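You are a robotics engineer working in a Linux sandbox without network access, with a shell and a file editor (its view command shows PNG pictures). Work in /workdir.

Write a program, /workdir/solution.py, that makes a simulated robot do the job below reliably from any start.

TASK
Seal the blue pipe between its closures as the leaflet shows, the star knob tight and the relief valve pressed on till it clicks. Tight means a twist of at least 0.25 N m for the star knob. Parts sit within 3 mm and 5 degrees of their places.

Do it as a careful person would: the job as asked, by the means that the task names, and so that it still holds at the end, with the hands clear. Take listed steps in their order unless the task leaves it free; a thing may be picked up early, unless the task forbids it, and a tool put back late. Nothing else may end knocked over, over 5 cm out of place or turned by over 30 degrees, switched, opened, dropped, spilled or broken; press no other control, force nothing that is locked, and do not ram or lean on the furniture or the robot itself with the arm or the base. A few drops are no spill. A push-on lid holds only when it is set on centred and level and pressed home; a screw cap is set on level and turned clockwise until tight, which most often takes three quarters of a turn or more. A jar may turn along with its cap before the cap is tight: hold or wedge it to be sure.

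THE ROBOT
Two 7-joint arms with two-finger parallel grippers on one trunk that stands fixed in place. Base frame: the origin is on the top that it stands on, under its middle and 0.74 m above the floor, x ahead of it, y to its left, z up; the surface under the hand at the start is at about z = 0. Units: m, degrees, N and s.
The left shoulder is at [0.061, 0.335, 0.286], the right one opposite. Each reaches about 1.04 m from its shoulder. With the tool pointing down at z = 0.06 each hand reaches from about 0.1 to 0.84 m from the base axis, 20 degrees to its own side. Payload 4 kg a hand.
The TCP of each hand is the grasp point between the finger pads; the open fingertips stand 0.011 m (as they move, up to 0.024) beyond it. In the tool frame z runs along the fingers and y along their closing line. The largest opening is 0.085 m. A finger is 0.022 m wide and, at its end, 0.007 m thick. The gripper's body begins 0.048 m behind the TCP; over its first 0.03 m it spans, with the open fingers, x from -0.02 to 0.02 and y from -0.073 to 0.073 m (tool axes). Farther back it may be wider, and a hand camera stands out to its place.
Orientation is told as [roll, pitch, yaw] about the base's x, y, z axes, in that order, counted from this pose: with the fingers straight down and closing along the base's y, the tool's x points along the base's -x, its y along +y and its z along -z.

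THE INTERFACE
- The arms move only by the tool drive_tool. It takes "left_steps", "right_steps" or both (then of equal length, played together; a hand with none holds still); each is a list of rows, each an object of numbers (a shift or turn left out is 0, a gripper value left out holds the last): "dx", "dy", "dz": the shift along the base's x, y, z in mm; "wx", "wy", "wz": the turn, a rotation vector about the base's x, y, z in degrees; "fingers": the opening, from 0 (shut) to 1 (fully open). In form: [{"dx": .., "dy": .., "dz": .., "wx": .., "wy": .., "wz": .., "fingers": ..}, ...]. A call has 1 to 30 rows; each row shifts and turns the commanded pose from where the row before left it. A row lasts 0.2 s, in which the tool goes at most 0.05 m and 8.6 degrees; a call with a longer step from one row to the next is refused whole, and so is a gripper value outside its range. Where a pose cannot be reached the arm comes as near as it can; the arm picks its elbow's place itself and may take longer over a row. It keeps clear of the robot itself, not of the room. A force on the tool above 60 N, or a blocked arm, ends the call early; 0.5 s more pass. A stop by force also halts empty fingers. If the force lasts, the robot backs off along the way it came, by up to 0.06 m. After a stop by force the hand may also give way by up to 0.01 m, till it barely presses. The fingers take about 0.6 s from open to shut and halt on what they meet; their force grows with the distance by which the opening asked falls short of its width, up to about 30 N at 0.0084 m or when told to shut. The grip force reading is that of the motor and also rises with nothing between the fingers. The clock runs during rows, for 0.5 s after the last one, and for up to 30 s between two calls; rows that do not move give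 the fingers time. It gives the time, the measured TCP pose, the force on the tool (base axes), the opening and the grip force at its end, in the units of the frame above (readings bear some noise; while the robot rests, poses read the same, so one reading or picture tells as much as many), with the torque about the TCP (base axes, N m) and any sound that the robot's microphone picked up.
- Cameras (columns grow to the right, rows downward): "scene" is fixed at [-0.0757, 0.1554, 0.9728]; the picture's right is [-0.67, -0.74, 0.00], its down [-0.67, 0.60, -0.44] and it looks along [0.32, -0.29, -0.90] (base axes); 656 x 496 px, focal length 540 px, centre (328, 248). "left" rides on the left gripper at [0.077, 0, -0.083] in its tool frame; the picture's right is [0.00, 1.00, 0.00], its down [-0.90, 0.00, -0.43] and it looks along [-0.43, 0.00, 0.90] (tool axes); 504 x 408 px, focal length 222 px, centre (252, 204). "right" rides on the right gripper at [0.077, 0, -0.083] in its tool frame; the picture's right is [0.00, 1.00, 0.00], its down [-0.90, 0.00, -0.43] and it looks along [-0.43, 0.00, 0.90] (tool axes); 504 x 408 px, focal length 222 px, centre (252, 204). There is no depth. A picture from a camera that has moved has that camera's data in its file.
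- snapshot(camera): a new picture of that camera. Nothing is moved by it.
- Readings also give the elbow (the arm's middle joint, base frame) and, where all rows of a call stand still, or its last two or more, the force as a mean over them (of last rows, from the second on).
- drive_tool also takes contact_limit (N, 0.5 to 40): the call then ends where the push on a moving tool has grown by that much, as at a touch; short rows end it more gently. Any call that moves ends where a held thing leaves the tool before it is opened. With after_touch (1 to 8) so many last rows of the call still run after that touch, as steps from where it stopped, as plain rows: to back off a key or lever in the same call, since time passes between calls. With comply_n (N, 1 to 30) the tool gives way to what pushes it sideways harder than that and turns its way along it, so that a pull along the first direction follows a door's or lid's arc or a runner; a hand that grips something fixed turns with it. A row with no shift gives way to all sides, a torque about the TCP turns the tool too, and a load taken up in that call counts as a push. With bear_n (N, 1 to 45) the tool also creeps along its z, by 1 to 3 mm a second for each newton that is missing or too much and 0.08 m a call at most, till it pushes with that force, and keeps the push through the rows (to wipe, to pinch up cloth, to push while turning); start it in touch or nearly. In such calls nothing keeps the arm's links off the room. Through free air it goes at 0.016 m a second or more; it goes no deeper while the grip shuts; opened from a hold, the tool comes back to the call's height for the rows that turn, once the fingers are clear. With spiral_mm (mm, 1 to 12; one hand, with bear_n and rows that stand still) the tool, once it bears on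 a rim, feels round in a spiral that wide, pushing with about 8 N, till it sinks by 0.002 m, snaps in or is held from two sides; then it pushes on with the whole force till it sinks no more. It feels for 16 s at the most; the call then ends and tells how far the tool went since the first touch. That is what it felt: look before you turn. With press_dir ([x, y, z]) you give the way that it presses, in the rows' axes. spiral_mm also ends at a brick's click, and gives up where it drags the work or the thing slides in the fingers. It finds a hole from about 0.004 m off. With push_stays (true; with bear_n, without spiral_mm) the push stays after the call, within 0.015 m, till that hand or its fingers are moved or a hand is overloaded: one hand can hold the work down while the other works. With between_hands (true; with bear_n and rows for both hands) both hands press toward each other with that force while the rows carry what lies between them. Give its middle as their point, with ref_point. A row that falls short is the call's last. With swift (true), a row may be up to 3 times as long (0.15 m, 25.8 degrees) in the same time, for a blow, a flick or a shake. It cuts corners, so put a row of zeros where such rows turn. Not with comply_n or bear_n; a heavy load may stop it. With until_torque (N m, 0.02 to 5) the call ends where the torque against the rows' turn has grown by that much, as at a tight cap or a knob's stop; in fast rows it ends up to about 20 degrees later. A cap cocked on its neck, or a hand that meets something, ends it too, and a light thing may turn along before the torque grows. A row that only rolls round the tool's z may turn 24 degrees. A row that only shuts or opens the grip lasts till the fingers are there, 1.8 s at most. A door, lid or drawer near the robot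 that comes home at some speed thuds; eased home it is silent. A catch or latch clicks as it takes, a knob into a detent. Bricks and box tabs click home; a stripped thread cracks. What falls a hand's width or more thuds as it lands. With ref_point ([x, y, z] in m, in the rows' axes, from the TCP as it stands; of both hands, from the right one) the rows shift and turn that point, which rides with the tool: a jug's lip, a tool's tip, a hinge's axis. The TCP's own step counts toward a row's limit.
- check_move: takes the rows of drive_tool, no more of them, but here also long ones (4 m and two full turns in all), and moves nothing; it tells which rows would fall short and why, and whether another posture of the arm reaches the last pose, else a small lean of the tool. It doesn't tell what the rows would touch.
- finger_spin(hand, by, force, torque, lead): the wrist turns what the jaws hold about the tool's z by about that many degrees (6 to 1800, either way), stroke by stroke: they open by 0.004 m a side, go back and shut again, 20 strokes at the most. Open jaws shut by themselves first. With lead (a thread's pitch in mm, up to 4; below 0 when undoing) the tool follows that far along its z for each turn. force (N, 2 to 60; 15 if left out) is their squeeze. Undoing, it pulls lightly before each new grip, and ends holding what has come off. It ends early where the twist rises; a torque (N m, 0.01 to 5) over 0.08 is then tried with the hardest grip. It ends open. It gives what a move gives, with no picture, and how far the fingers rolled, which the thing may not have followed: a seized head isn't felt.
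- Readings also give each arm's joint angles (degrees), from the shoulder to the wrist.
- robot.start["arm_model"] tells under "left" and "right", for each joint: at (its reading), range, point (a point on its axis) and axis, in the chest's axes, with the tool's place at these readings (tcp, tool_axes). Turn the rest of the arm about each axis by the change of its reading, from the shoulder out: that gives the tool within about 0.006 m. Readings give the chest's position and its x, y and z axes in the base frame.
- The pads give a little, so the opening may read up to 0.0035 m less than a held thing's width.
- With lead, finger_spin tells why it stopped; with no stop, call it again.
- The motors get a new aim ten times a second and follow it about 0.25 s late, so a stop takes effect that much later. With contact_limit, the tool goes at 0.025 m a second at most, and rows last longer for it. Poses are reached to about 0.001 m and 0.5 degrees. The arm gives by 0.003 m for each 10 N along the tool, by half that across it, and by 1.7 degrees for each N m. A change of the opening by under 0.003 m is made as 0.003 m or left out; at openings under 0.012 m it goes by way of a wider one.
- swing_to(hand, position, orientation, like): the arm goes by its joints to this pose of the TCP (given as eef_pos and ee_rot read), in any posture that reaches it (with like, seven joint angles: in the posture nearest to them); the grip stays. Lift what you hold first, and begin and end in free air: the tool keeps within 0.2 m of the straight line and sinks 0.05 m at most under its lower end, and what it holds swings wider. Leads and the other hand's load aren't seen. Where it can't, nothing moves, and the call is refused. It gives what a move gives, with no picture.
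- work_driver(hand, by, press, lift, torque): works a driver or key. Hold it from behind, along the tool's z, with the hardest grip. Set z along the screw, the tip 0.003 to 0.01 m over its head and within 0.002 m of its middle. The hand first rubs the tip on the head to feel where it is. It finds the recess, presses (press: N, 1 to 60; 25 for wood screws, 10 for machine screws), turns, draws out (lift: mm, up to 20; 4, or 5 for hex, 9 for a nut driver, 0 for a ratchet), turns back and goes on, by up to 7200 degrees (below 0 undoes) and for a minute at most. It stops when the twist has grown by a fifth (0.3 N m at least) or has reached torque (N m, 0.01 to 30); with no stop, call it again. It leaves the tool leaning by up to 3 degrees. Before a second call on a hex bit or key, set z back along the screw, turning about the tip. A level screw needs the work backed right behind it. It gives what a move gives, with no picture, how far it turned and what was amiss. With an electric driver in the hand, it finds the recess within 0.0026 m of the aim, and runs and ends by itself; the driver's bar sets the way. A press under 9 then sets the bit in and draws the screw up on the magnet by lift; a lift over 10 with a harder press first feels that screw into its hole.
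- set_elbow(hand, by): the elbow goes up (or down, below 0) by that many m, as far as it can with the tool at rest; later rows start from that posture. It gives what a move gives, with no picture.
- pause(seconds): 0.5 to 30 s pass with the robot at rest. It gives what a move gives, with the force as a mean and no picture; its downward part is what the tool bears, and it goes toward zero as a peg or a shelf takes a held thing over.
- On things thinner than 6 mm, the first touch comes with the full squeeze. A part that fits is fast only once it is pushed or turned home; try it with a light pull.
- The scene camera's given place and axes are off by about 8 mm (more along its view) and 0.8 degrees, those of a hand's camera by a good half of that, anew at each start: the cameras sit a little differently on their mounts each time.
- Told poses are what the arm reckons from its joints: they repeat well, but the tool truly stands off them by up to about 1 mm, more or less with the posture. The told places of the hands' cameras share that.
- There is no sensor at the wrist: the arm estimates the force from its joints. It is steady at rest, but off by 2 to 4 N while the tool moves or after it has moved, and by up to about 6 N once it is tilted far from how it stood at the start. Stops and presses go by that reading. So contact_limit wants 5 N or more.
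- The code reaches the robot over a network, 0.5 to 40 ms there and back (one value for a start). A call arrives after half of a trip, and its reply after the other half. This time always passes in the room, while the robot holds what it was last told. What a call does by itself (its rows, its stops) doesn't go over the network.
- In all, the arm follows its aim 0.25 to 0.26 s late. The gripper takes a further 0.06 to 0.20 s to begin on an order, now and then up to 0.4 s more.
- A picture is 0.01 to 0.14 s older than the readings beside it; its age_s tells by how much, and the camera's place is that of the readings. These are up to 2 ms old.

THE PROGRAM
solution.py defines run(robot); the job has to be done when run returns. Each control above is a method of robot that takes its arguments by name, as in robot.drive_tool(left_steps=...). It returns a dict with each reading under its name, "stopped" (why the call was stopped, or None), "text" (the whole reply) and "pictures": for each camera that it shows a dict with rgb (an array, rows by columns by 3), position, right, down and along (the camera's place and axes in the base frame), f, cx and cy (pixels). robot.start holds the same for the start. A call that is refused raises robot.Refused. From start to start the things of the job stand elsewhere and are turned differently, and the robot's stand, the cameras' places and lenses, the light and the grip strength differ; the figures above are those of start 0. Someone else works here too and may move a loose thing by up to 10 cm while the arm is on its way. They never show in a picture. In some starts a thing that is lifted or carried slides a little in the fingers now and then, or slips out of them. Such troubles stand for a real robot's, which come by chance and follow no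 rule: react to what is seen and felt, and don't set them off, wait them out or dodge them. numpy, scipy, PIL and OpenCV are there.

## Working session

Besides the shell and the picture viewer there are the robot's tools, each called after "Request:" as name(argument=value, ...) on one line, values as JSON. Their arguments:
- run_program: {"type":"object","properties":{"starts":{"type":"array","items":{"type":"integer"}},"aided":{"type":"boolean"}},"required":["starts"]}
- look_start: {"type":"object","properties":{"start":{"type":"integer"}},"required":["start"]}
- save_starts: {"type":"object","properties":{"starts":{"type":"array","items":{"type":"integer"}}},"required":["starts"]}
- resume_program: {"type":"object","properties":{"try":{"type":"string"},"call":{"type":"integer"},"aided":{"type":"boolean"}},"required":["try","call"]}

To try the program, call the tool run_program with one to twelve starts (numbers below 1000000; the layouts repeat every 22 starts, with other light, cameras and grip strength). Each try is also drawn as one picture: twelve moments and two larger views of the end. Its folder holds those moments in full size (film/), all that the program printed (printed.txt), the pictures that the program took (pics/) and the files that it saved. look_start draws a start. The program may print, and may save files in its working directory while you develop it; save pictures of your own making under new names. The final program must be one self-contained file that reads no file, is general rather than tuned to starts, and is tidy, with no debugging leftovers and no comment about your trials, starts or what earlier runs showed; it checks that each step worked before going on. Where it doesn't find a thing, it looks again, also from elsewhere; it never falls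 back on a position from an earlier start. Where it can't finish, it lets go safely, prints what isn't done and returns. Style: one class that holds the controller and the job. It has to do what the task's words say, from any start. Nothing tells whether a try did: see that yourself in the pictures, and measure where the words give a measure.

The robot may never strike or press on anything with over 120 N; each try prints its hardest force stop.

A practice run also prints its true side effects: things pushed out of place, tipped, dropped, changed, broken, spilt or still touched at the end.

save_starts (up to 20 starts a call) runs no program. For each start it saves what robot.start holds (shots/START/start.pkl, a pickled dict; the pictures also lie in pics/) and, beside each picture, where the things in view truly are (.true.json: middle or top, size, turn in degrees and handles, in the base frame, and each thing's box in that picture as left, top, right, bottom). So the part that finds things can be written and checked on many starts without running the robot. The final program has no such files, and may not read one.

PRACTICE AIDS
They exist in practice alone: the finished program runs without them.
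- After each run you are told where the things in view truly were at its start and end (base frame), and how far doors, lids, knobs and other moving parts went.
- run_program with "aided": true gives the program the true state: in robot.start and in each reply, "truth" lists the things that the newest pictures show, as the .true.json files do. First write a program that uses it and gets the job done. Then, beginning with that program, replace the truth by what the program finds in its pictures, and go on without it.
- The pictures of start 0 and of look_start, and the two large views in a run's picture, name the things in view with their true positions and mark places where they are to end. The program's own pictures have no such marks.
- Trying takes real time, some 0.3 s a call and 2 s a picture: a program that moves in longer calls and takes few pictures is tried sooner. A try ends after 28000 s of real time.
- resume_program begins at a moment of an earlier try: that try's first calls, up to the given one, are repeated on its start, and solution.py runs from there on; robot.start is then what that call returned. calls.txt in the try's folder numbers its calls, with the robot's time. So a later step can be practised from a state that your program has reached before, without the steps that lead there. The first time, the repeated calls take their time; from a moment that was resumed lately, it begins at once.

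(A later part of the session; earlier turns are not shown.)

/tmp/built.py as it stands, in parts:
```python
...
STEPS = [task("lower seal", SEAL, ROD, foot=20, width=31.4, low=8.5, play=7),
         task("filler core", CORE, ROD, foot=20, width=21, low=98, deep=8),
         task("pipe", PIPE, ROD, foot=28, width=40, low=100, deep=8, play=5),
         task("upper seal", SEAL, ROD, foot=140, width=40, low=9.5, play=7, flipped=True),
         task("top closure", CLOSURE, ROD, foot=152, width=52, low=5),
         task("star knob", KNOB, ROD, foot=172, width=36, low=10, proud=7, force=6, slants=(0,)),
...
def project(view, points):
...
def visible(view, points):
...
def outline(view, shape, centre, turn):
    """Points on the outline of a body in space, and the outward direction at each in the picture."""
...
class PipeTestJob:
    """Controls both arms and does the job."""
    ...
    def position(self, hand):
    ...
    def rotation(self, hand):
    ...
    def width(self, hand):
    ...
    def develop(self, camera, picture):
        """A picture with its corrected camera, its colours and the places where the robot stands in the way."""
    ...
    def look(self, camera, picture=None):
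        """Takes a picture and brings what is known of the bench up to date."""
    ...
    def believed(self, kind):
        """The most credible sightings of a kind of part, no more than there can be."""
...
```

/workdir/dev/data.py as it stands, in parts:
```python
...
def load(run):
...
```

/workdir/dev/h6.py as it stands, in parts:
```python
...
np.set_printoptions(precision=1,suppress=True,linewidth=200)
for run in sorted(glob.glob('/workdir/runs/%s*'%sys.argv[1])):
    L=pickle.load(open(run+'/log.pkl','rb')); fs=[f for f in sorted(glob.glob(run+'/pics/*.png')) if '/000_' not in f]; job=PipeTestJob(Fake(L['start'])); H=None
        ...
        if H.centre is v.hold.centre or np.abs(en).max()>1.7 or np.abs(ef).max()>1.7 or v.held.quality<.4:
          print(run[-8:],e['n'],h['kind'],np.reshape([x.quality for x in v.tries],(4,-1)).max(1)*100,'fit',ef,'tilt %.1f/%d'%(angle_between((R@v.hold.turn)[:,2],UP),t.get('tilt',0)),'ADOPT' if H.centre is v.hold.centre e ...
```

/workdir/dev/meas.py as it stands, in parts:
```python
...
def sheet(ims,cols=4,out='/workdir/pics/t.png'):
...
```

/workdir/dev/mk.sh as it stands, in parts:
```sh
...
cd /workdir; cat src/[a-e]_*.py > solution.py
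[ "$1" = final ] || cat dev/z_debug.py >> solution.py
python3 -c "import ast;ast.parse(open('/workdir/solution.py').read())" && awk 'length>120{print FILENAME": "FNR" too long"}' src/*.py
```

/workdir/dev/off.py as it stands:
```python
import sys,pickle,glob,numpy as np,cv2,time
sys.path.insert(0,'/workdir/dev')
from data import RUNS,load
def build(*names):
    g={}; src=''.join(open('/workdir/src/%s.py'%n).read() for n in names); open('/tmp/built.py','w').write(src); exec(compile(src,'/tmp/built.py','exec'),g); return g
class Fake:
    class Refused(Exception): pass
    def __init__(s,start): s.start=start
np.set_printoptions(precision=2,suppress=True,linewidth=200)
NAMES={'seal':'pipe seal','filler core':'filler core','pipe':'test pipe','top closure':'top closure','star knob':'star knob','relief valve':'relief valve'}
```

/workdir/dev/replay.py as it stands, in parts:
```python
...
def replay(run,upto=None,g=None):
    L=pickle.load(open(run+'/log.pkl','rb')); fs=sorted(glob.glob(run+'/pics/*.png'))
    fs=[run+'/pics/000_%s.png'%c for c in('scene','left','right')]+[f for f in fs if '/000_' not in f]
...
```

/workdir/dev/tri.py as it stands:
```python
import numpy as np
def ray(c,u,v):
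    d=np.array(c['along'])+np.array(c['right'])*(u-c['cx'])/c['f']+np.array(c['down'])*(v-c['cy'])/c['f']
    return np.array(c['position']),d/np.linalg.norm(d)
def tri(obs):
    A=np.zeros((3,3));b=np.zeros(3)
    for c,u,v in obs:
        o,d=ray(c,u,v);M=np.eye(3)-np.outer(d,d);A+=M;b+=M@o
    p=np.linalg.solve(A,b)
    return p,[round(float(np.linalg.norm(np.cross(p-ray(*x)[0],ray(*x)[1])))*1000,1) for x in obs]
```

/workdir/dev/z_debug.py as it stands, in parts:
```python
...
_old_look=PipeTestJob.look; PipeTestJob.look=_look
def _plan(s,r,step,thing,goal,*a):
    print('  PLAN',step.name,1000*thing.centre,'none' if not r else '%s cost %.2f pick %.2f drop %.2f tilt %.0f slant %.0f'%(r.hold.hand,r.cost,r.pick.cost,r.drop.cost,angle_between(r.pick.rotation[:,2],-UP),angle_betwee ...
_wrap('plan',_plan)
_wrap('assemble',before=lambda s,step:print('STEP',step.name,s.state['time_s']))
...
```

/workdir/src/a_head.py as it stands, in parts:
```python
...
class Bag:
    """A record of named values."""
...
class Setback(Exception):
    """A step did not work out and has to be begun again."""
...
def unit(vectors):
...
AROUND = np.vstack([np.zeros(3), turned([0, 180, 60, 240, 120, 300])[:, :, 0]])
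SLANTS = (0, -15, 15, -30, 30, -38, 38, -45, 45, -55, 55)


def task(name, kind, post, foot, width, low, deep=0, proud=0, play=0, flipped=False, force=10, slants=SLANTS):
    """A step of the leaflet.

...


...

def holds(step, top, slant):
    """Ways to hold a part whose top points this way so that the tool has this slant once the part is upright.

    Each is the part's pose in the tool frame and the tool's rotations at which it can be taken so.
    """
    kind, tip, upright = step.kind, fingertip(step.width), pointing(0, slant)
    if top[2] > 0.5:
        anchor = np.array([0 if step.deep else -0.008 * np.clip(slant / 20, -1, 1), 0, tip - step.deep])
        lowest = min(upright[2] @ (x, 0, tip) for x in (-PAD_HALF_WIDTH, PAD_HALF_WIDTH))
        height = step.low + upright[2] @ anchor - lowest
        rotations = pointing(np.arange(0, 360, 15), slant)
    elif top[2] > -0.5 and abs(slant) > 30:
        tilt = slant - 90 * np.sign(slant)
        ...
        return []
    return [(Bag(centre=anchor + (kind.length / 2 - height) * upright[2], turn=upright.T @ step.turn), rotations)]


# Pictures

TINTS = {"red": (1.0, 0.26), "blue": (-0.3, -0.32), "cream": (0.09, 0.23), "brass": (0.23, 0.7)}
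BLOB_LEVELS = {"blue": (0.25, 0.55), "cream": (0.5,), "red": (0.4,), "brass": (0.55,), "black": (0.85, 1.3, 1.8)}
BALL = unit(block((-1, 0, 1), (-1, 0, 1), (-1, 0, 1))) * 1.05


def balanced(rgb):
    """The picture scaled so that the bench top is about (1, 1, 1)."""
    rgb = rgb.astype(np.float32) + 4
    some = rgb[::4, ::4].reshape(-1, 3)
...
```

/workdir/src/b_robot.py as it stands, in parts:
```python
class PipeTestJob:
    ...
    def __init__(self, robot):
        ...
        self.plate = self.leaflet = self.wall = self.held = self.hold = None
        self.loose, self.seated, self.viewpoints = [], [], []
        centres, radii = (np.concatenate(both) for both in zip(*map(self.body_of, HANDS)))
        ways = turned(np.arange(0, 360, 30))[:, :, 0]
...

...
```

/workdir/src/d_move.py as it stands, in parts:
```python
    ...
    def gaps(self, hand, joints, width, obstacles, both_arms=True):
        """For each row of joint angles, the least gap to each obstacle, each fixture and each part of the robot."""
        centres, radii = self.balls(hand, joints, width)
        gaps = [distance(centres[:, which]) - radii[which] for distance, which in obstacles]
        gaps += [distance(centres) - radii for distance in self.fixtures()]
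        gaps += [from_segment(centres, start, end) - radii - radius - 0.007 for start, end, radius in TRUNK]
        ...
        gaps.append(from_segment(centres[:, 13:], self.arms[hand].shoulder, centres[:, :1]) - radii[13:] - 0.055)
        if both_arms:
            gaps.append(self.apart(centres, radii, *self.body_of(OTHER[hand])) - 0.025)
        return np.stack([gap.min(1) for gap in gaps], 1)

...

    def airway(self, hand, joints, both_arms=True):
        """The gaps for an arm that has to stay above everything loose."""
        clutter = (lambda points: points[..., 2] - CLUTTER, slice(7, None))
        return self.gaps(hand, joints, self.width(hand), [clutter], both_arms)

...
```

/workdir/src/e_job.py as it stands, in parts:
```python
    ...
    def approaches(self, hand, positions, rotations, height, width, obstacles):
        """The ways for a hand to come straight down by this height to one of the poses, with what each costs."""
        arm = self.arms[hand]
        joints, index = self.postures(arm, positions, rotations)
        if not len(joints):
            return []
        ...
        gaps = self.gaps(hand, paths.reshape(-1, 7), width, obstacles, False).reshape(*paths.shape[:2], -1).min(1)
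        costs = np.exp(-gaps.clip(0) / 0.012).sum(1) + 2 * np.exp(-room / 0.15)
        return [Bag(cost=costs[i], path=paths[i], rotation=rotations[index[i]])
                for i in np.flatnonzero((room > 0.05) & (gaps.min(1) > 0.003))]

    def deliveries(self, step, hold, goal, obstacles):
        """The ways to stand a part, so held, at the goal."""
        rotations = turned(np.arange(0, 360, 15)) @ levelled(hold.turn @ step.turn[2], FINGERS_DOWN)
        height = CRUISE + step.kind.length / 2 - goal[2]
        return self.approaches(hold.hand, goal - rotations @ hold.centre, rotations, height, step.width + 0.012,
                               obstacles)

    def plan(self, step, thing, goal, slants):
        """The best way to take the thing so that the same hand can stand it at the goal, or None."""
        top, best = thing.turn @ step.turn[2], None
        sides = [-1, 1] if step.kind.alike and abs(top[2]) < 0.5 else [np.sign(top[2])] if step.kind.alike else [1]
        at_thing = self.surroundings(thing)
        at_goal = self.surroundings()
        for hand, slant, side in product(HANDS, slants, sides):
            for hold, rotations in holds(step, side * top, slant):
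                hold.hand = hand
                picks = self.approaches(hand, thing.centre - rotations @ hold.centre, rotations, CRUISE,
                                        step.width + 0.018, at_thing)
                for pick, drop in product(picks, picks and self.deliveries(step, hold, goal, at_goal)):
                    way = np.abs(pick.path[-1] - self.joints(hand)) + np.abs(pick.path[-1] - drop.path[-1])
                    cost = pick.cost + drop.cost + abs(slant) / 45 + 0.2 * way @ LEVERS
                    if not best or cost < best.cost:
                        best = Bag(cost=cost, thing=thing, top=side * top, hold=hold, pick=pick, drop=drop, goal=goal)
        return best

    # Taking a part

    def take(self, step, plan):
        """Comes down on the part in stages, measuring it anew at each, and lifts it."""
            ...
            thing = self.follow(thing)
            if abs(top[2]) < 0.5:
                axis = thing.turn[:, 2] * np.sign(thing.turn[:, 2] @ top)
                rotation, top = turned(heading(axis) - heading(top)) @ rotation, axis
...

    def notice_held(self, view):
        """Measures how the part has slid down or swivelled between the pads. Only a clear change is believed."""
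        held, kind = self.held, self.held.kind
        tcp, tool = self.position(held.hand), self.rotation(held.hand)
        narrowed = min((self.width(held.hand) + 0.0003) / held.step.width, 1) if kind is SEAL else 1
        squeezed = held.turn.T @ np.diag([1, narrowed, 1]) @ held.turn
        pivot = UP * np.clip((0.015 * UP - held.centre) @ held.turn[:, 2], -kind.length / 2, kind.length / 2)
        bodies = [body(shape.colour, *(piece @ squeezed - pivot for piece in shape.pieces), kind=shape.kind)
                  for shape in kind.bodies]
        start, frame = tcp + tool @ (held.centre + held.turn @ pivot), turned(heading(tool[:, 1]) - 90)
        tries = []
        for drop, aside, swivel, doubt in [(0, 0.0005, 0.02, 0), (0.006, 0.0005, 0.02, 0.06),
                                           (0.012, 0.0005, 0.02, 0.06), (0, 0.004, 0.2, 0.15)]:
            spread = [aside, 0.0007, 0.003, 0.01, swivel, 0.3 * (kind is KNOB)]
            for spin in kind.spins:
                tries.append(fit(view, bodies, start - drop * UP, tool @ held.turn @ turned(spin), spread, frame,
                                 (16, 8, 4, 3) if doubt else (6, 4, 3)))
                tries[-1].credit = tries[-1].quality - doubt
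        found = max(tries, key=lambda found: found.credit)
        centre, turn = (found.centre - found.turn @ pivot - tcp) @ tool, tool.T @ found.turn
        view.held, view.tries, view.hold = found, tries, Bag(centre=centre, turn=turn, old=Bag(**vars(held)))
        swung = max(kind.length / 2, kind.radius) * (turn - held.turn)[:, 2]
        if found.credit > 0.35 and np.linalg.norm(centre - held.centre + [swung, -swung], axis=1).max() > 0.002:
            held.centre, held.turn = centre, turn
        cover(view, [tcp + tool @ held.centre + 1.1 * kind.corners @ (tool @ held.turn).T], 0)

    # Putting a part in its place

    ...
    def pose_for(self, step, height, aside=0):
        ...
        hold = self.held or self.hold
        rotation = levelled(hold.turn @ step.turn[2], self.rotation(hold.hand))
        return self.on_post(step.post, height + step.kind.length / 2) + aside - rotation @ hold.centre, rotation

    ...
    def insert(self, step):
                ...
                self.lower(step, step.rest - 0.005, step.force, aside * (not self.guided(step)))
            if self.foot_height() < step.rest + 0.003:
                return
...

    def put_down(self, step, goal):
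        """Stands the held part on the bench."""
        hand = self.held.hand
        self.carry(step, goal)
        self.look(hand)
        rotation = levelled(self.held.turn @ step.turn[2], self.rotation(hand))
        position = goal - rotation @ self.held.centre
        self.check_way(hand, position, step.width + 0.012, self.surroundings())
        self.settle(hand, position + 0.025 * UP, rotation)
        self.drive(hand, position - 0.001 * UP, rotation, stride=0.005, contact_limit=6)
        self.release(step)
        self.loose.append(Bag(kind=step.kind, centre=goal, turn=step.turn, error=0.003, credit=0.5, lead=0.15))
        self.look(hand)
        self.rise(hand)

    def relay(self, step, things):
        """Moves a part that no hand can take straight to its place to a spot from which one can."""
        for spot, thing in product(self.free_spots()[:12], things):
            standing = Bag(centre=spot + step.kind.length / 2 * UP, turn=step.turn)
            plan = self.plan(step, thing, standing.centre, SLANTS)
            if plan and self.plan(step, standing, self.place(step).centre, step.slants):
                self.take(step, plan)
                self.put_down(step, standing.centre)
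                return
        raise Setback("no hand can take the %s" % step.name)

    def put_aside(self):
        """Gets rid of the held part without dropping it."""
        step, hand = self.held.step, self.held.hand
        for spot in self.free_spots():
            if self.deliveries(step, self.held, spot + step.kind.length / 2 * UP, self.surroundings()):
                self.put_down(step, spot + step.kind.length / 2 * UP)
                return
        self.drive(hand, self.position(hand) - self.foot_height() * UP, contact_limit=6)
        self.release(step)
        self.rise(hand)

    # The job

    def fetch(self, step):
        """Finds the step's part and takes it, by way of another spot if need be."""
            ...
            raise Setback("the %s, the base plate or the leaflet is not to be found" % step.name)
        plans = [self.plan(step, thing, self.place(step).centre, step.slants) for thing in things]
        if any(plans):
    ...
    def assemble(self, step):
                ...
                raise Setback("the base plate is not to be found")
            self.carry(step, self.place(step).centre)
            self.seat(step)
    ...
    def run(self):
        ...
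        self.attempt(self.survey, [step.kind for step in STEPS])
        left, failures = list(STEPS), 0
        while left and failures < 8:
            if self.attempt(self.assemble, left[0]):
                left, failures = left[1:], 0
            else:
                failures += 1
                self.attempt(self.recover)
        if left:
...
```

View /workdir/pics/t.png

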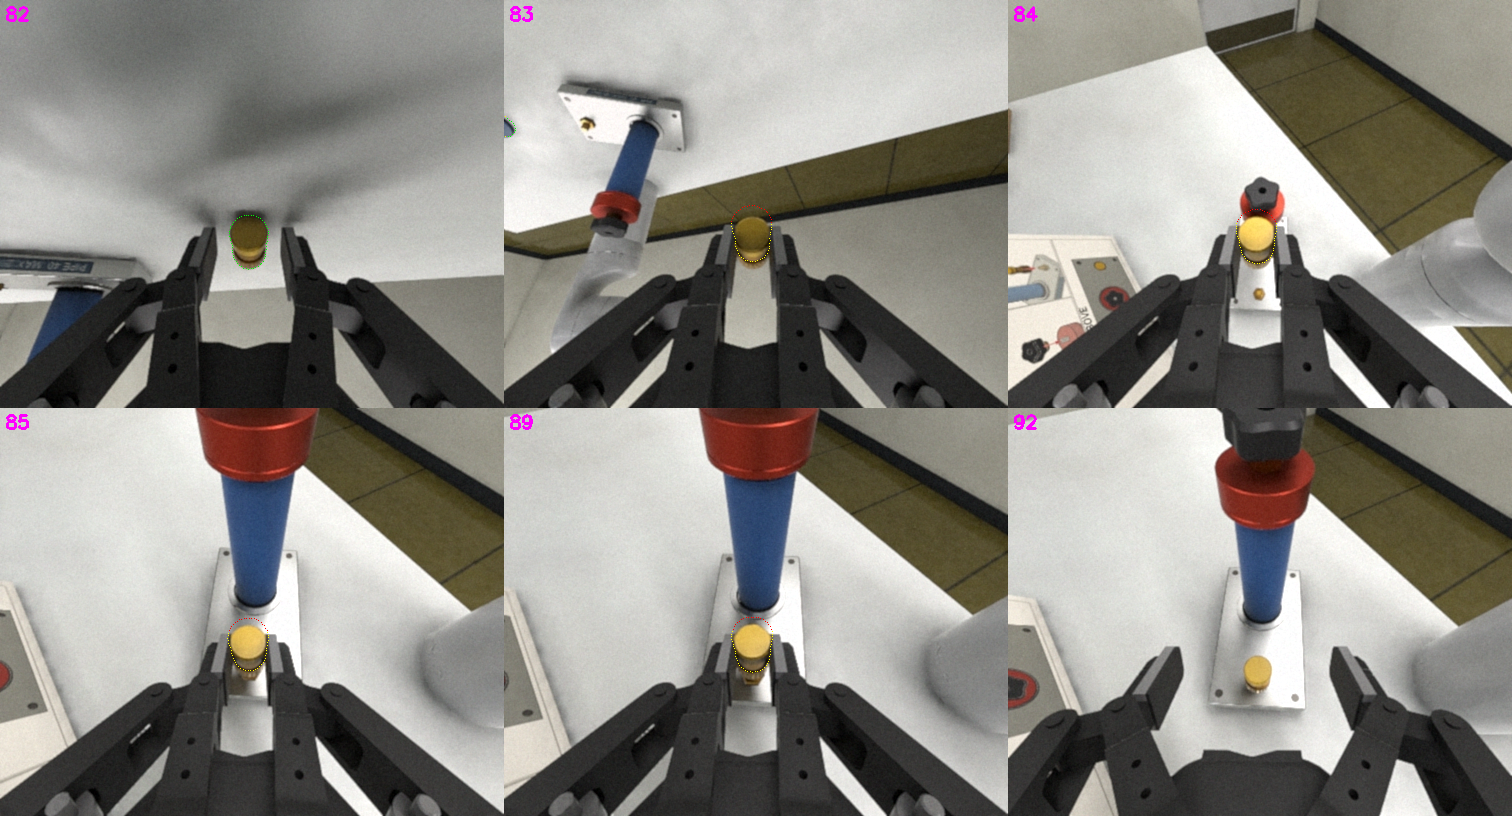

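```bash
cd /workdir; python3 - <<'E'
p='src/e_job.py'; s=open(p).read()
old=s[s.index("    def notice_held"):s.index("    # Putting a part in its place")]
new='''    def notice_held(self, view):
        """Measures how the part has slid down or swivelled between the pads. Only a clear change is believed."""
        held, kind = self.held, self.held.kind
        tcp, tool = self.position(held.hand), self.rotation(held.hand)
        narrowed = min((self.width(held.hand) + 0.0003) / held.step.width, 1) if kind is SEAL else 1
        squeezed = held.turn.T @ np.diag([1, narrowed, 1]) @ held.turn
        pivot = UP * np.clip((0.015 * UP - held.centre) @ held.turn[:, 2], -kind.length / 2, kind.length / 2)
        bodies = [body(shape.colour, *(piece @ squeezed - pivot for piece in shape.pieces), kind=shape.kind)
                  for shape in kind.bodies]
        start, frame, tries = tcp + tool @ (held.centre + held.turn @ pivot), turned(heading(tool[:, 1]) - 90), []
        for change, spin in product(SHIFTS_IN_HAND, kind.spins):
            spread = [change.aside, 0.0007, change.down, 0.01, change.swivels, 0.3 * (kind is KNOB)]
            turn = tool @ turned(0, change.swivel) @ held.turn @ turned(spin)
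            tries.append(fit(view, bodies, start - change.drop * UP, turn, spread, frame, change.reaches))
            tries[-1].credit = tries[-1].quality - change.doubt
        found = max(tries, key=lambda found: found.credit)
        centre, turn = (found.centre - found.turn @ pivot - tcp) @ tool, tool.T @ found.turn
        view.held, view.tries, view.hold = found, tries, Bag(centre=centre, turn=turn, old=Bag(**vars(held)))
        swung = max(kind.length / 2, kind.radius) * (turn - held.turn)[:, 2]
        if found.credit > 0.35 and np.linalg.norm(centre - held.centre + [swung, -swung], axis=1).max() > 0.002:
            held.centre, held.turn = centre, turn
        cover(view, [tcp + tool @ held.centre + 1.1 * kind.corners @ (tool @ held.turn).T], 0)

'''
s=s.replace(old,new); open(p,'w').write(s)
p='src/a_head.py'; s=open(p).read()
s=s.replace('''SLANTS = (0, -15, 15, -30, 30, -38, 38, -45, 45, -55, 55)
''','''SLANTS = (0, -15, 15, -30, 30, -38, 38, -45, 45, -55, 55, -65, 65)
LYING_SLANTS = (90, -90, 75, -75, 105, -105)
SHIFTS_IN_HAND = [Bag(drop=0, swivel=0, aside=0.0002, down=0.0002, swivels=0.004, reaches=(4, 3), doubt=0)] + [
    Bag(drop=drop, swivel=0, aside=0.0005, down=0.003, swivels=0.02, reaches=(10, 6, 4, 3), doubt=0.07)
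    for drop in (0.002, 0.007, 0.013)] + [
    Bag(drop=0, swivel=swivel, aside=0.004, down=0.003, swivels=0.25, reaches=(16, 8, 4, 3), doubt=0.15)
    for swivel in (0, -28, 28)]
''')
open(p,'w').write(s)
p='dev/h6.py'; s=open(p).read()
s=s.replace("(4,-1)","(7,-1)").replace("for run in sorted(glob.glob('/workdir/runs/%s*'%sys.argv[1])):","for run in sorted(sum([glob.glob('/workdir/runs/%s*'%a) for a in sys.argv[1:]],[])):").replace(".max(1)*100",".max(1).__mul__(100).round().astype(int)")
open(p,'w').write(s)
p='dev/z_debug.py'; s=open(p).read()
s=s.replace("(4,-1)","(7,-1)"); open(p,'w').write(s)
E
cd dev; python3 h6.py 019 020 2>&1 | tail -80
```

```text
9_start1 34 pipe [83 87 87 86 86 86 88] fit [-0.8 -0.1  3.1] tilt 0.1/0  now [-1.4  0.4  3.1]
9_start1 59 star knob [84 91 91 75 91 69 91] fit [-1.5 -0.8  0.8] tilt 0.4/0  now [-1.8 -0.9 -0.3]
9_start1 60 star knob [75 81 80 25 81 70 79] fit [-1.5 -1.   0.5] tilt 0.4/1  now [-2.2 -1.1  0. ]
9_start2 69 relief valve [46 54 52 42 54 39 38] fit [ 1.4  0.2 -2.7] tilt 0.8/4 ADOPT now [ 1.4  0.2 -2.7]
9_start2 70 relief valve [52 59 44  8 45 61 62] fit [ 0.6 -0.2 -0.6] tilt 1.1/3 ADOPT now [ 0.6 -0.2 -0.6]
9_start2 73 relief valve [46 54 52 40 32 39 41] fit [ 1.7  0.4 -3.2] tilt 2.2/4  now [ 1.4  0.3 -1.3]
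9_start2 75 relief valve [54 64 62 54 67 51 43] fit [ 1.   1.  -2.8] tilt 1.5/5  now [ 1.2  0.9 -1.4]
9_start2 76 relief valve [53 62 57 45 37 50 44] fit [ 0.9  0.9 -2.4] tilt 1.5/5  now [ 1.1  0.8 -1.1]
9_start3 85 star knob [60 87 86 77 86 71 87] fit [ 0.7 -0.7  1.9] tilt 0.6/2 ADOPT now [ 0.7 -0.7  1.9]
9_start3 100 relief valve [44 63 62 62 73 14 56] fit [-0.1 -0.8  1.1] tilt 6.1/1 ADOPT now [-0.1 -0.8  1.1]
9_start8 54 star knob [54 83 83 12 81 79 82] fit [ 0.9 -1.5  2.1] tilt 0.2/1 ADOPT now [ 0.9 -1.5  2.1]
9_start8 55 star knob [77 78 78 79 80 82 78] fit [ 0.6 -0.8  2.3] tilt 0.3/1  now [ 0.5 -0.9  2.3]
9_start8 56 star knob [78 78 79 76 77 76 79] fit [ 0.6 -0.9  2.3] tilt 0.3/1  now [ 0.6 -0.9  2.3]
9_start8 63 relief valve [52 51 51 52 67 44 53] fit [-0.1  1.5  1.2] tilt 8.0/0 ADOPT now [-0.1  1.5  1.2]
9_start8 65 relief valve [58 57 59 58 58 49 46] fit [-2.   0.3  0.4] tilt 5.7/2  now [-1.9  0.5  0.4]
0_start3 31 pipe [83 90 90 90 89 87 91] fit [ 0.8  0.  -1.2] tilt 1.0/0 ADOPT now [ 0.8  0.  -1.2]
0_start3 32 pipe [83 88 87 87 88 84 84] fit [ 0.3  1.7 -1.8] tilt 0.2/1  now [ 0.3  1.7 -1.8]
0_start3 34 pipe [70 84 70 70 84 67 45] fit [-0.   0.2 -1.9] tilt 0.9/0 ADOPT now [-0.   0.2 -1.9]
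0_start3 71 star knob [53 56 56 57 69 69 68] fit [-1.1 -0.8 -1.8] tilt 24.1/46 ADOPT now [-1.1 -0.8 -1.8]
0_start3 72 star knob [69 72 70 69 75 80 73] fit [-2.2 -0.7 -2.5] tilt 1.5/22  now [-2.  -0.8 -2.5]
0_start3 73 star knob [69 71 69 68 75 77 71] fit [-1.4 -0.6 -2.8] tilt 1.9/23  now [-1.3 -0.7 -2.9]
0_start3 74 star knob [66 68 68 66 82 79 71] fit [-0.8 -0.5 -1.9] tilt 10.2/21 ADOPT now [-0.8 -0.5 -1.9]
0_start3 83 relief valve [15 33 33 28 44 43 30] fit [ 2.6  1.2 -1.1] tilt 83.9/90  now [ 2.5  1.2 -0. ]
0_start3 84 relief valve [42 50 48 49 61  9 54] fit [ 0.1 -1.6  2.4] tilt 6.3/0 ADOPT now [ 0.1 -1.6  2.4]
0_start3 85 relief valve [59 62 63 57 62 62 44] fit [ 0.  -1.6  1.5] tilt 3.6/3  now [-0.  -1.7  1.6]
0_start5 7 seal [63 65 65 11 66 66 45] fit [ 2.2 -0.5 -0.2] tilt 0.3/0  now [ 2.  -0.4  0.1]
0_start5 8 seal [74 76 75  8 77 76 50] fit [ 2.2 -0.9 -0.4] tilt 0.3/0  now [ 2.1 -0.9 -0.3]
0_start5 9 seal [75 77 77 14 77 77 52] fit [ 2.1 -0.5  0.5] tilt 0.3/0  now [ 2.1 -0.5  0.6]
0_start5 16 filler core [62 66 66 67 67 46 63] fit [0.3 1.2 3.8] tilt 0.3/0  now [0.2 0.8 4. ]
0_start5 17 filler core [79 86 86 85 87 52 84] fit [-0.5 -0.5  1.8] tilt 0.4/0 ADOPT now [-0.5 -0.5  1.8]
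0_start5 18 filler core [84 84 82 82 83 43 76] fit [-0.7 -0.5  2. ] tilt 0.4/0  now [-0.7 -0.5  2. ]
0_start9 23 filler core [71 79 79 72 81 66 81] fit [ 0.2 -0.7  0.3] tilt 0.4/1 ADOPT now [ 0.2 -0.7  0.3]
0_start9 25 filler core [64 72 73 67 78 67 77] fit [-0.8 -1.4 -0.8] tilt 0.7/0 ADOPT now [-0.8 -1.4 -0.8]
0_start9 26 filler core [69 75 77 71 78 66 79] fit [-0.6 -0.4 -0.2] tilt 0.2/0 ADOPT now [-0.6 -0.4 -0.2]
0_start9 34 pipe [65 74 74 57 75 75 74] fit [-1.   0.4 -0.8] tilt 0.9/0 ADOPT now [-1.   0.4 -0.8]
0_start9 36 pipe [71 79 78 51 76 76 78] fit [-0.3  0.2 -0.5] tilt 1.6/1 ADOPT now [-0.3  0.2 -0.5]
```

```bash
cd /workdir/dev; cat > ov2.py <<'E'
# overlay: true centre w/ upright orientation (green), for held part, zoomed
from replay import *
import meas
G=build('a_head','b_robot','c_see','d_move','e_job'); globals().update(G)
ims=[]
for spec in sys.argv[1:]:
    r,ns=spec.split(':'); run=glob.glob('/workdir/runs/%s*'%r)[0]
    L=pickle.load(open(run+'/log.pkl','rb')); fs=[f for f in sorted(glob.glob(run+'/pics/*.png')) if '/000_' not in f]; job=PipeTestJob(Fake(L['start']))
    for e,f in zip(L['log'][3:],fs):
        if str(e['n']) not in ns.split(','): continue
        job.state=e['state']; step=STEPS[min(e['seated'],6)]; m=job.mounts[e['cam']]; m.origin,m.axes=e['mount']; m.pictures=[0]*9; e['pic']['rgb']=cv2.imread(f)[...,::-1].copy()
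        v=job.develop(e['cam'],e['pic']); tcp,R=job.position(e['cam']),job.rotation(e['cam'])
        t=min([t for t in e['truth'] if t['name']==NAMES[step.kind.name]],key=lambda t:np.linalg.norm(t['centre']-tcp))
        c=np.array(t['centre']); turn=R@e['held']['turn'] if e['held'] else np.eye(3)
        p=project(v,c).round().astype(int); S=5; h=45
        im=cv2.resize(e['pic']['rgb'][p[1]-h:p[1]+h,p[0]-h:p[0]+h],None,fx=S,fy=S,interpolation=cv2.INTER_CUBIC)
        im=(255*(im/255)**.6).astype(np.uint8)
        for b in step.kind.bodies:
            P,_=outline(v,b,c,turn)
            for q,s in zip(project(v,P),visible(v,P)): cv2.circle(im,tuple(np.rint((q-p+h+.5)*S-.5).astype(int)),1,(0,255,0) if s else (255,0,255),-1)
        cv2.putText(im,'%s %d T%d'%(r[-8:],e['n'],t.get('tilt',0)),(5,20),0,.6,(255,0,255),2); ims.append(im)
meas.sheet(ims,3)
E
python3 ov2.py 020_start3:84,71,72 019_start8:63 019_start3:100 019_start1:69
```

```text
(no output)
```

View /workdir/pics/t.png

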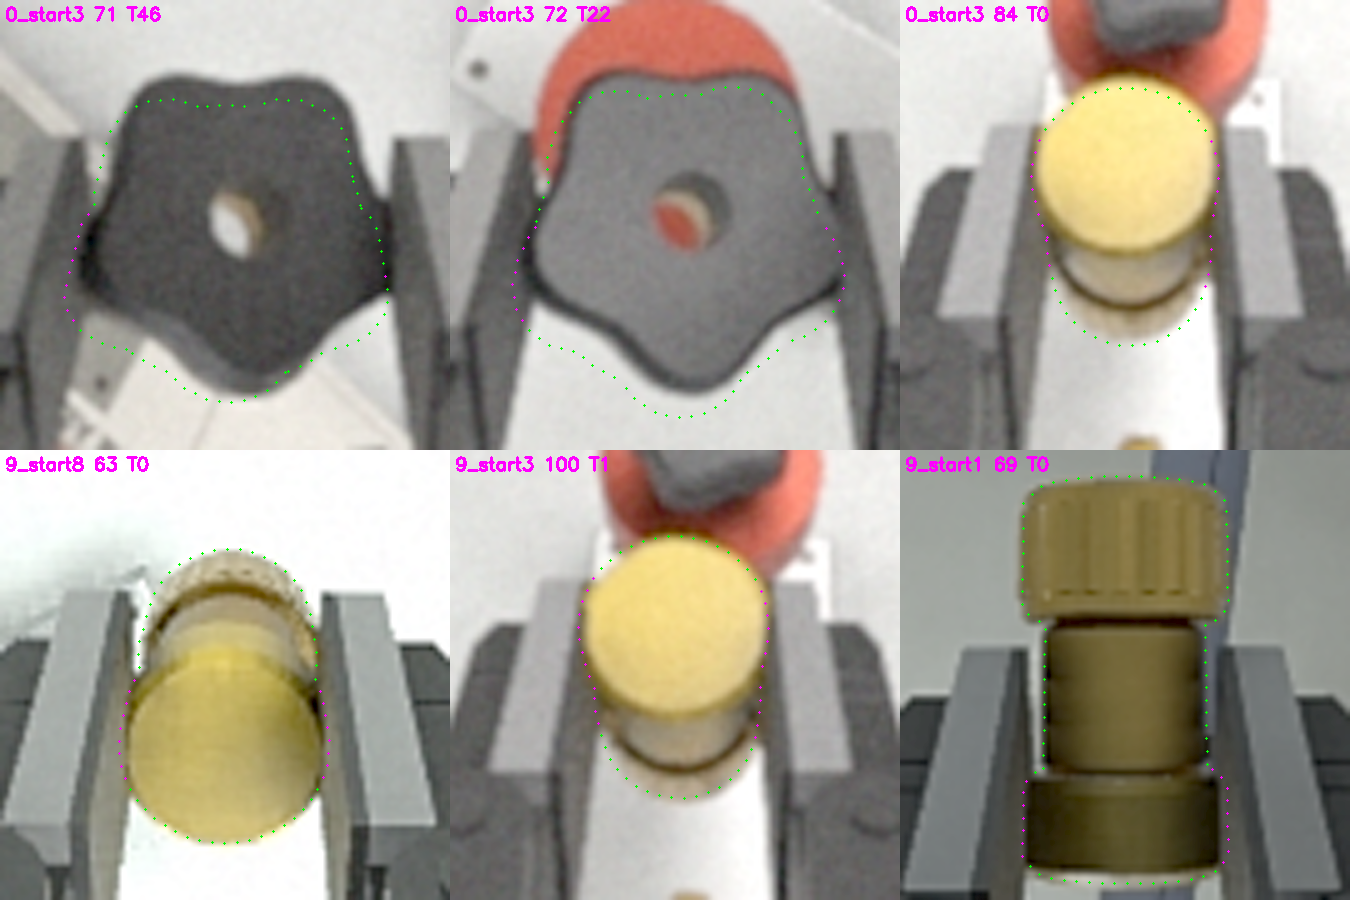

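```bash
cd /workdir; python3 - <<'E'
p='src/a_head.py'; s=open(p).read()
old=s[s.index("SHIFTS_IN_HAND"):s.index("def task(")]
s=s.replace(old,"\n\n")
s=s.replace('''def holds(step, top, slant):
    """Ways to hold a part whose top points this way so that the tool has this slant once the part is upright.

    Each is the part's pose in the tool frame and the tool's rotations at which it can be taken so.
    """
    kind, tip, upright = step.kind, fingertip(step.width), pointing(0, slant)
    if top[2] > 0.5:
''','''def lies(turn):
    return abs(turn[2, 2]) < 0.5


def holds(step, thing, top, slant):
    """Ways to hold a thing whose top points this way so that the tool has this slant once the thing is upright.

    Each is the part's pose in the tool frame and the tool's rotations at which it can be taken so. The star knob is
    taken with one lobe on one pad and two on the other.
    """
    kind, tip, upright = step.kind, fingertip(step.width), pointing(0, slant)
    if top[2] > 0.5:
''')
s=s.replace('''        rotations = pointing(np.arange(0, 360, 15), slant)
''','''        rotations = pointing(heading(thing.turn[:, 0]) + np.arange(90, 450, 36 if kind is KNOB else 15), slant)
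''')
s=s.replace('''    return [(Bag(centre=anchor + (kind.length / 2 - height) * upright[2], turn=upright.T @ step.turn), rotations)]
''','''    return [(Bag(centre=anchor + (kind.length / 2 - height) * upright[2], turn=upright.T @ step.turn), rotations)]


def righted(hold, goal, rotation):
    """The tool's rotation nearest to this one at which the held part stands or lies as at the goal."""
    axis = hold.turn[:, 2]
    return levelled(unit(axis * axis[2] - UP) if lies(goal.turn) else axis * goal.turn[2, 2], rotation)


def on_spot(kind, spot, turn):
    """The pose of a part that rests so on the bench."""
    return Bag(centre=spot - (kind.corners @ turn[2]).min() * UP, turn=turn)
''')
open(p,'w').write(s)

p='src/d_move.py'; s=open(p).read()
s=s.replace('''        if both_arms:
            gaps.append(self.apart(centres, radii, *self.body_of(OTHER[hand])) - 0.025)
''','''        other = self.body_of(OTHER[hand]) if both_arms else (self.arms[OTHER[hand]].shoulder + [0.06 * UP], 0.06)
        gaps.append(self.apart(centres, radii, *other) - 0.025)
''')
s=s.replace('''        """For each row of joint angles, the least gap to each obstacle, each fixture and each part of the robot."""''',
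'''        """For each row of joint angles, the least gap to each obstacle, each fixture and each part of the robot.

        Without both arms, the other one counts only as far as it cannot make way.
        """''')
s=s.replace('''    def airway(self, hand, joints, both_arms=True):''','''    def airway(self, hand, joints):''').replace("[clutter], both_arms)","[clutter])")
open(p,'w').write(s)

p='src/b_robot.py'; s=open(p).read()
s=s.replace("        self.loose, self.seated, self.viewpoints = [], [], []\n","        self.loose, self.seated, self.viewpoints, self.failures = [], [], [], 0\n")
open(p,'w').write(s)

p='src/e_job.py'; s=open(p).read()
def sub(a,b,new):
    global s
    old=s[s.index(a):s.index(b)]; s=s.replace(old,new)
s=s.replace('''        costs = np.exp(-gaps.clip(0) / 0.012).sum(1) + 2 * np.exp(-room / 0.15)
''','''        costs = np.exp(-gaps.clip(0) / 0.012).sum(1) + 2 * np.exp(-room / 0.15)
        costs += 0.5 * self.failures * self.random.random(len(costs))
''')
s=s.replace('''        """The ways for a hand to come straight down by this height to one of the poses, with what each costs."""''',
'''        """The ways for a hand to come straight down by this height to one of the poses, with what each costs.

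        After failures, chance has a say in the costs, so that another way is tried.
        """''')
sub("    def deliveries","    # Taking a part",'''    def deliveries(self, step, hold, goal, obstacles):
        """The ways to bring a part, so held, down to the goal."""
        rotation, yaws = righted(hold, goal, FINGERS_DOWN), np.arange(0, 360, 15)
        if lies(goal.turn):
            yaws = [heading(goal.turn[:, 2]) - heading(rotation @ hold.turn[:, 2])]
        rotations, height = turned(yaws) @ rotation, CRUISE + step.kind.length / 2 - goal.centre[2]
        return self.approaches(hold.hand, goal.centre - rotations @ hold.centre, rotations, height,
                               step.width + 0.012, obstacles)

    def plan(self, step, thing, goal, slants):
        """The best way to take the thing so that the same hand can bring it to the goal, or None."""
        top, best = thing.turn @ step.turn[2], None
        sides = [1] if not step.kind.alike else [-1, 1] if lies(thing.turn) else [np.sign(top[2])]
        at_thing, at_goal = self.surroundings(thing), self.surroundings()
        for hand, slant, side in product(HANDS, slants, sides):
            for hold, rotations in holds(step, thing, side * top, slant):
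                hold.hand = hand
                picks = self.approaches(hand, thing.centre - rotations @ hold.centre, rotations, CRUISE,
                                        step.width + 0.018, at_thing)
                for pick, drop in product(picks, picks and self.deliveries(step, hold, goal, at_goal)):
                    way = np.abs(pick.path[-1] - self.joints(hand)) + np.abs(pick.path[-1] - drop.path[-1])
                    tilt = max(angle_between(end.rotation[:, 2], -UP) for end in (pick, drop))
                    cost = pick.cost + drop.cost + tilt / 45 + 0.2 * way @ LEVERS
                    if not best or cost < best.cost:
                        best = Bag(cost=cost, thing=thing, top=side * top, hold=hold, pick=pick, drop=drop)
        return best

''')
s=s.replace('''            if abs(top[2]) < 0.5:
                axis''','''            if step.kind is KNOB and height > 0.1:
                rotation = turned((heading(thing.turn[:, 0]) - heading(rotation[:, 1]) + 18) % 36 - 18) @ rotation
            elif lies(thing.turn):
                axis''')
sub("        for change, spin in product(SHIFTS","        found = max(tries, key=lambda found: found.credit)",'''        wariness = 2 if kind is VALVE else 1  # Its shiny foot fades from the picture at grazing angles.
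        for (drop, swivel, aside, swing, doubt), spin in product(SLIPS, kind.spins):
            turn = tool @ turned(0, swivel) @ held.turn @ turned(spin)
            tries.append(fit(view, bodies, start - drop * UP, turn, [aside, 0.0007, 0.003, 0.01, swing,
                                                                     0.3 * (kind is KNOB)], frame,
                             (16, 8, 4, 3) if doubt else (6, 4, 3)))
            tries[-1].credit = tries[-1].quality - wariness * doubt
''')
s=s.replace('''        if found.credit > 0.35 and np.linalg.norm(centre - held.centre + [swung, -swung], axis=1).max() > 0.002:
''','''        moved = np.linalg.norm(centre - held.centre + [swung, -swung], axis=1).max()
        if found.credit > 0.35 and moved > wariness * 0.002:
''')
s=s.replace('''            if self.foot_height() < step.rest + 0.003:''','''            if self.foot_height() < step.rest + 0.004:''')
sub("    def put_down","    # The job",'''    def put_down(self, step, goal):
        """Stands or lays the held part on the bench."""
        hand = self.held.hand
        self.carry(step, goal)
        self.look(hand)
        rotation = righted(self.held, goal, self.rotation(hand))
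        position = goal.centre - rotation @ self.held.centre
        self.check_way(hand, position, step.width + 0.012, self.surroundings())
        self.settle(hand, position + 0.025 * UP, rotation)
        self.drive(hand, position - 0.001 * UP, rotation, stride=0.005, contact_limit=6)
        self.release(step)
        self.loose.append(Bag(kind=step.kind, centre=goal.centre, turn=goal.turn, error=0.003, credit=0.5, lead=0.15))
        self.look(hand)
        self.rise(hand)

    def relay(self, step, things):
        """Moves a part that no hand can take straight to its place to a spot and a heading from which one can."""
        for spot, thing in product(self.free_spots()[:12], things):
            lying, options = lies(thing.turn), []
            for turn in turned(np.arange(0, 360, 30), 90) if lying else [step.turn]:
                goal = on_spot(step.kind, spot, turn)
                onward = self.plan(step, goal, self.place(step), step.slants)
                plan = onward and self.plan(step, thing, goal, LYING_SLANTS if lying else SLANTS)
                options += [(plan.cost + 2 * onward.cost, plan, goal)] if plan else []
            if options:
                _, plan, goal = min(options, key=lambda option: option[0])
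                self.take(step, plan)
                self.put_down(step, goal)
                return
        raise Setback("no hand can take the %s" % step.name)

    def put_aside(self):
        """Gets rid of the held part without dropping it."""
        step, hand = self.held.step, self.held.hand
        turns = [step.turn, *turned(np.arange(0, 360, 60), 90)][:7 if step.kind.length > 2 * step.kind.radius else 1]
        for turn, spot in product(turns, self.free_spots()):
            goal = on_spot(step.kind, spot, turn)
            if self.deliveries(step, self.held, goal, self.surroundings()):
                self.put_down(step, goal)
                return
        self.drive(hand, self.position(hand) - self.foot_height() * UP, contact_limit=6)
        self.release(step)
        self.rise(hand)

''')
s=s.replace("self.plan(step, thing, self.place(step).centre, step.slants)","self.plan(step, thing, self.place(step), step.slants)").replace("self.carry(step, self.place(step).centre)","self.carry(step, self.place(step))")
s=s.replace('''        left, failures = list(STEPS), 0
        while left and failures < 8:
            if self.attempt(self.assemble, left[0]):
                left, failures = left[1:], 0
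            else:
                failures += 1
''','''        left = list(STEPS)
        while left and self.failures < 8:
            if self.attempt(self.assemble, left[0]):
                left, self.failures = left[1:], 0
            else:
                self.failures += 1
''')
s=s.replace('''        rotation = levelled(hold.turn @ step.turn[2], self.rotation(hold.hand))
''','''        rotation = righted(hold, step, self.rotation(hold.hand))
''')
open(p,'w').write(s)
p='src/a_head.py'; s=open(p).read()
s=s.replace('''LYING_SLANTS = (90, -90, 75, -75, 105, -105)
''','''LYING_SLANTS = (90, -90, 75, -75, 105, -105)
# How a part may have moved between the pads: first drop and swivel, spread aside and in swivel, doubt.
SLIPS = [(0, 0, 0.0005, 0.02, 0), (0.006, 0, 0.0005, 0.02, 0.06), (0.012, 0, 0.0005, 0.02, 0.06),
         (0, 0, 0.004, 0.2, 0.13), (0, -30, 0.004, 0.2, 0.13), (0, 30, 0.004, 0.2, 0.13)]
''')
open(p,'w').write(s)
for p in('dev/z_debug.py','dev/h6.py'):
    s=open(p).read().replace("(7,-1)","(6,-1)"); open(p,'w').write(s)
p='dev/z_debug.py'; s=open(p).read()
s=s.replace("def _plan(s,r,step,thing,goal,*a):\n","def _plan(s,r,step,thing,goal,*a):\n    if not hasattr(thing,'kind') or not r and goal.turn is not step.turn: return\n")
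open(p,'w').write(s)
E
dev/mk.sh; grep -n "LYING_SLANTS = " -B3 -A8 src/a_head.py; cd dev; python3 h6.py 019 020 2>&1 | tail -80
```

```text
191-TIGHTENING_TORQUE = 0.45
192-AROUND = np.vstack([np.zeros(3), turned([0, 180, 60, 240, 120, 300])[:, :, 0]])
193-SLANTS = (0, -15, 15, -30, 30, -38, 38, -45, 45, -55, 55, -65, 65)
194:LYING_SLANTS = (90, -90, 75, -75, 105, -105)
195-# How a part may have moved between the pads: first drop and swivel, spread aside and in swivel, doubt.
196-SLIPS = [(0, 0, 0.0005, 0.02, 0), (0.006, 0, 0.0005, 0.02, 0.06), (0.012, 0, 0.0005, 0.02, 0.06),
197-         (0, 0, 0.004, 0.2, 0.13), (0, -30, 0.004, 0.2, 0.13), (0, 30, 0.004, 0.2, 0.13)]
198-
199-
200-def task(name, kind, post, foot, width, low, deep=0, proud=0, play=0, flipped=False, force=10, slants=SLANTS):
201-    """A step of the leaflet.
202-
9_start1 34 pipe [86 86 86 86 72 84] fit [-0.8 -0.   0.6] tilt 0.7/0 ADOPT now [-0.8 -0.   0.6]
9_start1 59 star knob [90 90 90 91 75 90] fit [-1.5 -0.8  0.9] tilt 0.4/0  now [-1.8 -0.9 -0.3]
9_start1 60 star knob [81 80 80 81 80 79] fit [-1.8 -1.1  1.3] tilt 0.5/1  now [-2.2 -1.1  0. ]
9_start2 29 pipe [80 80 79 81 77 81] fit [ 1.8  0.1 -0.6] tilt 2.7/0 ADOPT now [ 1.8  0.1 -0.6]
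9_start2 30 pipe [78 76 77 78 78 77] fit [ 0.2  0.3 -1.2] tilt 2.2/3 ADOPT now [ 0.2  0.3 -1.2]
9_start2 56 star knob [83 83 81 82 74 77] fit [-0.7  0.2  1.9] tilt 0.6/0  now [-0.9  0.3  0.3]
9_start2 73 relief valve [57 51 45 58 19 42] fit [ 1.1  0.1 -2. ] tilt 0.9/4  now [ 1.5  0.4 -0.8]
9_start2 75 relief valve [64 62 58 45 53 63] fit [ 0.6  0.8 -1.9] tilt 0.6/5  now [ 1.3  1.  -0.9]
9_start2 76 relief valve [62 56 47 35 30 44] fit [ 0.6  0.8 -1.9] tilt 0.7/5  now [ 1.2  0.9 -0.6]
9_start3 85 star knob [86 87 86 86 86 86] fit [ 0.7 -0.8  2. ] tilt 0.3/2 ADOPT now [ 0.7 -0.8  2. ]
9_start3 90 star knob [85 87 86 86 64 87] fit [ 0.3 -1.2  1.1] tilt 0.8/2  now [ 0.4 -1.4  1.7]
9_start3 92 star knob [86 86 86 88 64 87] fit [0.4 0.1 1.2] tilt 0.3/2  now [ 0.5 -0.1  1.7]
9_start3 99 relief valve [37 38 36 46 46 30] fit [ 0.6  0.6 -2.2] tilt 88.3/90  now [ 0.7  0.7 -0.3]
9_start8 54 star knob [84 83 81 81 73 81] fit [ 0.9 -1.6  2.2] tilt 0.2/1 ADOPT now [ 0.9 -1.6  2.2]
9_start8 55 star knob [78 78 80 80 78 51] fit [ 0.5 -0.7  2. ] tilt 0.7/1  now [ 0.6 -1.   2.4]
9_start8 56 star knob [76 78 78 78 73 79] fit [ 0.5 -0.7  2. ] tilt 0.4/1  now [ 0.7 -1.   2.4]
_start11 16 filler core [81 82 84 80 65 72] fit [ 0.1 -0.1  3.1] tilt 1.2/0 ADOPT now [ 0.1 -0.1  3.1]
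_start11 17 filler core [78 78 77 78 61 78] fit [-0.1 -0.8  0.1] tilt 0.9/1 ADOPT now [-0.1 -0.8  0.1]
0_start3 31 pipe [90 90 90 89 82 71] fit [ 0.6  0.  -0.4] tilt 0.9/0 ADOPT now [ 0.6  0.  -0.4]
0_start3 32 pipe [87 87 86 88 69 85] fit [ 0.3  0.5 -1.7] tilt 1.2/1 ADOPT now [ 0.3  0.5 -1.7]
0_start3 71 star knob [54 55 56 69 73 67] fit [-1.9  0.5 -1.7] tilt 36.5/46 ADOPT now [-1.9  0.5 -1.7]
0_start3 72 star knob [74 75 75 80 76 71] fit [-1.8  0.3 -1.5] tilt 14.7/22  now [-1.4  0.5 -2.9]
0_start3 73 star knob [73 73 73 79 74 70] fit [-0.9  0.5 -2. ] tilt 15.0/23  now [-0.7  0.7 -3.3]
0_start3 74 star knob [80 78 77 83 78 75] fit [-0.7  0.4 -2.3] tilt 14.6/21 ADOPT now [-0.7  0.4 -2.3]
0_start3 83 relief valve [33 32 30 44 41 28] fit [ 2.4  1.3 -2.2] tilt 89.1/90  now [ 2.5  1.2 -0. ]
0_start3 84 relief valve [50 50 49 60  9 56] fit [-0.  -1.4  2.1] tilt 2.6/0  now [-0.  -0.4  3. ]
0_start3 85 relief valve [47 46 44 61 62 45] fit [ 0.  -1.6  0.4] tilt 0.3/3  now [-0.1 -0.6  2.2]
0_start4 27 pipe [70 73 71 74 75 74] fit [-3.6 -0.6  0.1] tilt 2.9/1 ADOPT now [-3.6 -0.6  0.1]
0_start4 28 pipe [81 81 81 81 60 81] fit [-0.7  0.5 -0.6] tilt 2.1/3 ADOPT now [-0.7  0.5 -0.6]
0_start5 7 seal [65 64 64 66 66 44] fit [ 1.9 -0.5 -0.5] tilt 0.3/0  now [ 2.  -0.4  0.1]
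0_start5 8 seal [76 76 75 77 76 50] fit [ 2.1 -0.9 -0.5] tilt 0.7/0  now [ 2.1 -0.9 -0.3]
0_start5 9 seal [76 77 76 77 77 52] fit [ 2.  -0.5  0.3] tilt 0.9/0  now [ 2.1 -0.5  0.6]
0_start5 16 filler core [65 66 67 67 46 67] fit [0.4 0.5 2.3] tilt 0.2/0  now [0.2 0.8 4. ]
0_start5 17 filler core [86 86 85 87 44 81] fit [-0.8 -0.4  2.6] tilt 0.4/0  now [-1.2 -0.3  4.2]
0_start5 18 filler core [84 84 82 83 43 71] fit [-1.  -0.4  2.8] tilt 0.4/0  now [-1.4 -0.4  4.4]
0_start5 19 filler core [67 68 63 68  9 32] fit [-1.1 -0.6  1.8] tilt 0.2/1 ADOPT now [-1.1 -0.6  1.8]
0_start5 25 pipe [87 85 85 85 78 74] fit [ 0.7 -0.3 -1.7] tilt 0.8/0 ADOPT now [ 0.7 -0.3 -1.7]
0_start5 26 pipe [89 87 85 89 83  9] fit [ 0.8 -0.6 -1.8] tilt 0.1/1  now [ 0.6 -0.6 -1.2]
0_start5 28 pipe [88 85 84 87 64 89] fit [-0.1 -0.1 -2.3] tilt 0.6/1  now [ 0.2 -0.5 -1.6]
0_start9 20 filler core [64 63 63 62 45 60] fit [ 1.3 -0.2  4.7] tilt 1.5/0 ADOPT now [ 1.3 -0.2  4.7]
0_start9 21 filler core [72 71 72 71 54 71] fit [1.6 1.  6.8] tilt 1.0/2 ADOPT now [1.6 1.  6.8]
0_start9 22 filler core [67 71 71 72 55 59] fit [1.1 0.5 4.1] tilt 0.8/3 ADOPT now [1.1 0.5 4.1]
0_start9 23 filler core [79 80 79 76 67 72] fit [2.  0.3 7.4] tilt 1.8/1 ADOPT now [2.  0.3 7.4]
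0_start9 24 filler core [77 78 78 78 66 77] fit [ 2.6  0.7 10.3] tilt 2.8/0 ADOPT now [ 2.6  0.7 10.3]
0_start9 25 filler core [78 78 75 77 65 77] fit [1.9 0.1 8.2] tilt 2.3/0 ADOPT now [1.9 0.1 8.2]
0_start9 26 filler core [80 80 79 78 62 76] fit [1.  0.5 4.8] tilt 1.3/0 ADOPT now [1.  0.5 4.8]
0_start9 27 filler core [76 75 75 77 63 76] fit [-0.4 -0.1  0.6] tilt 0.7/0 ADOPT now [-0.4 -0.1  0.6]
0_start9 34 pipe [74 74 74 75 74 74] fit [-1.   0.4 -0.7] tilt 0.9/0 ADOPT now [-1.   0.4 -0.7]
0_start9 36 pipe [78 78 52 76 76 77] fit [-0.2  0.2 -0.4] tilt 1.6/1 ADOPT now [-0.2  0.2 -0.4]
```

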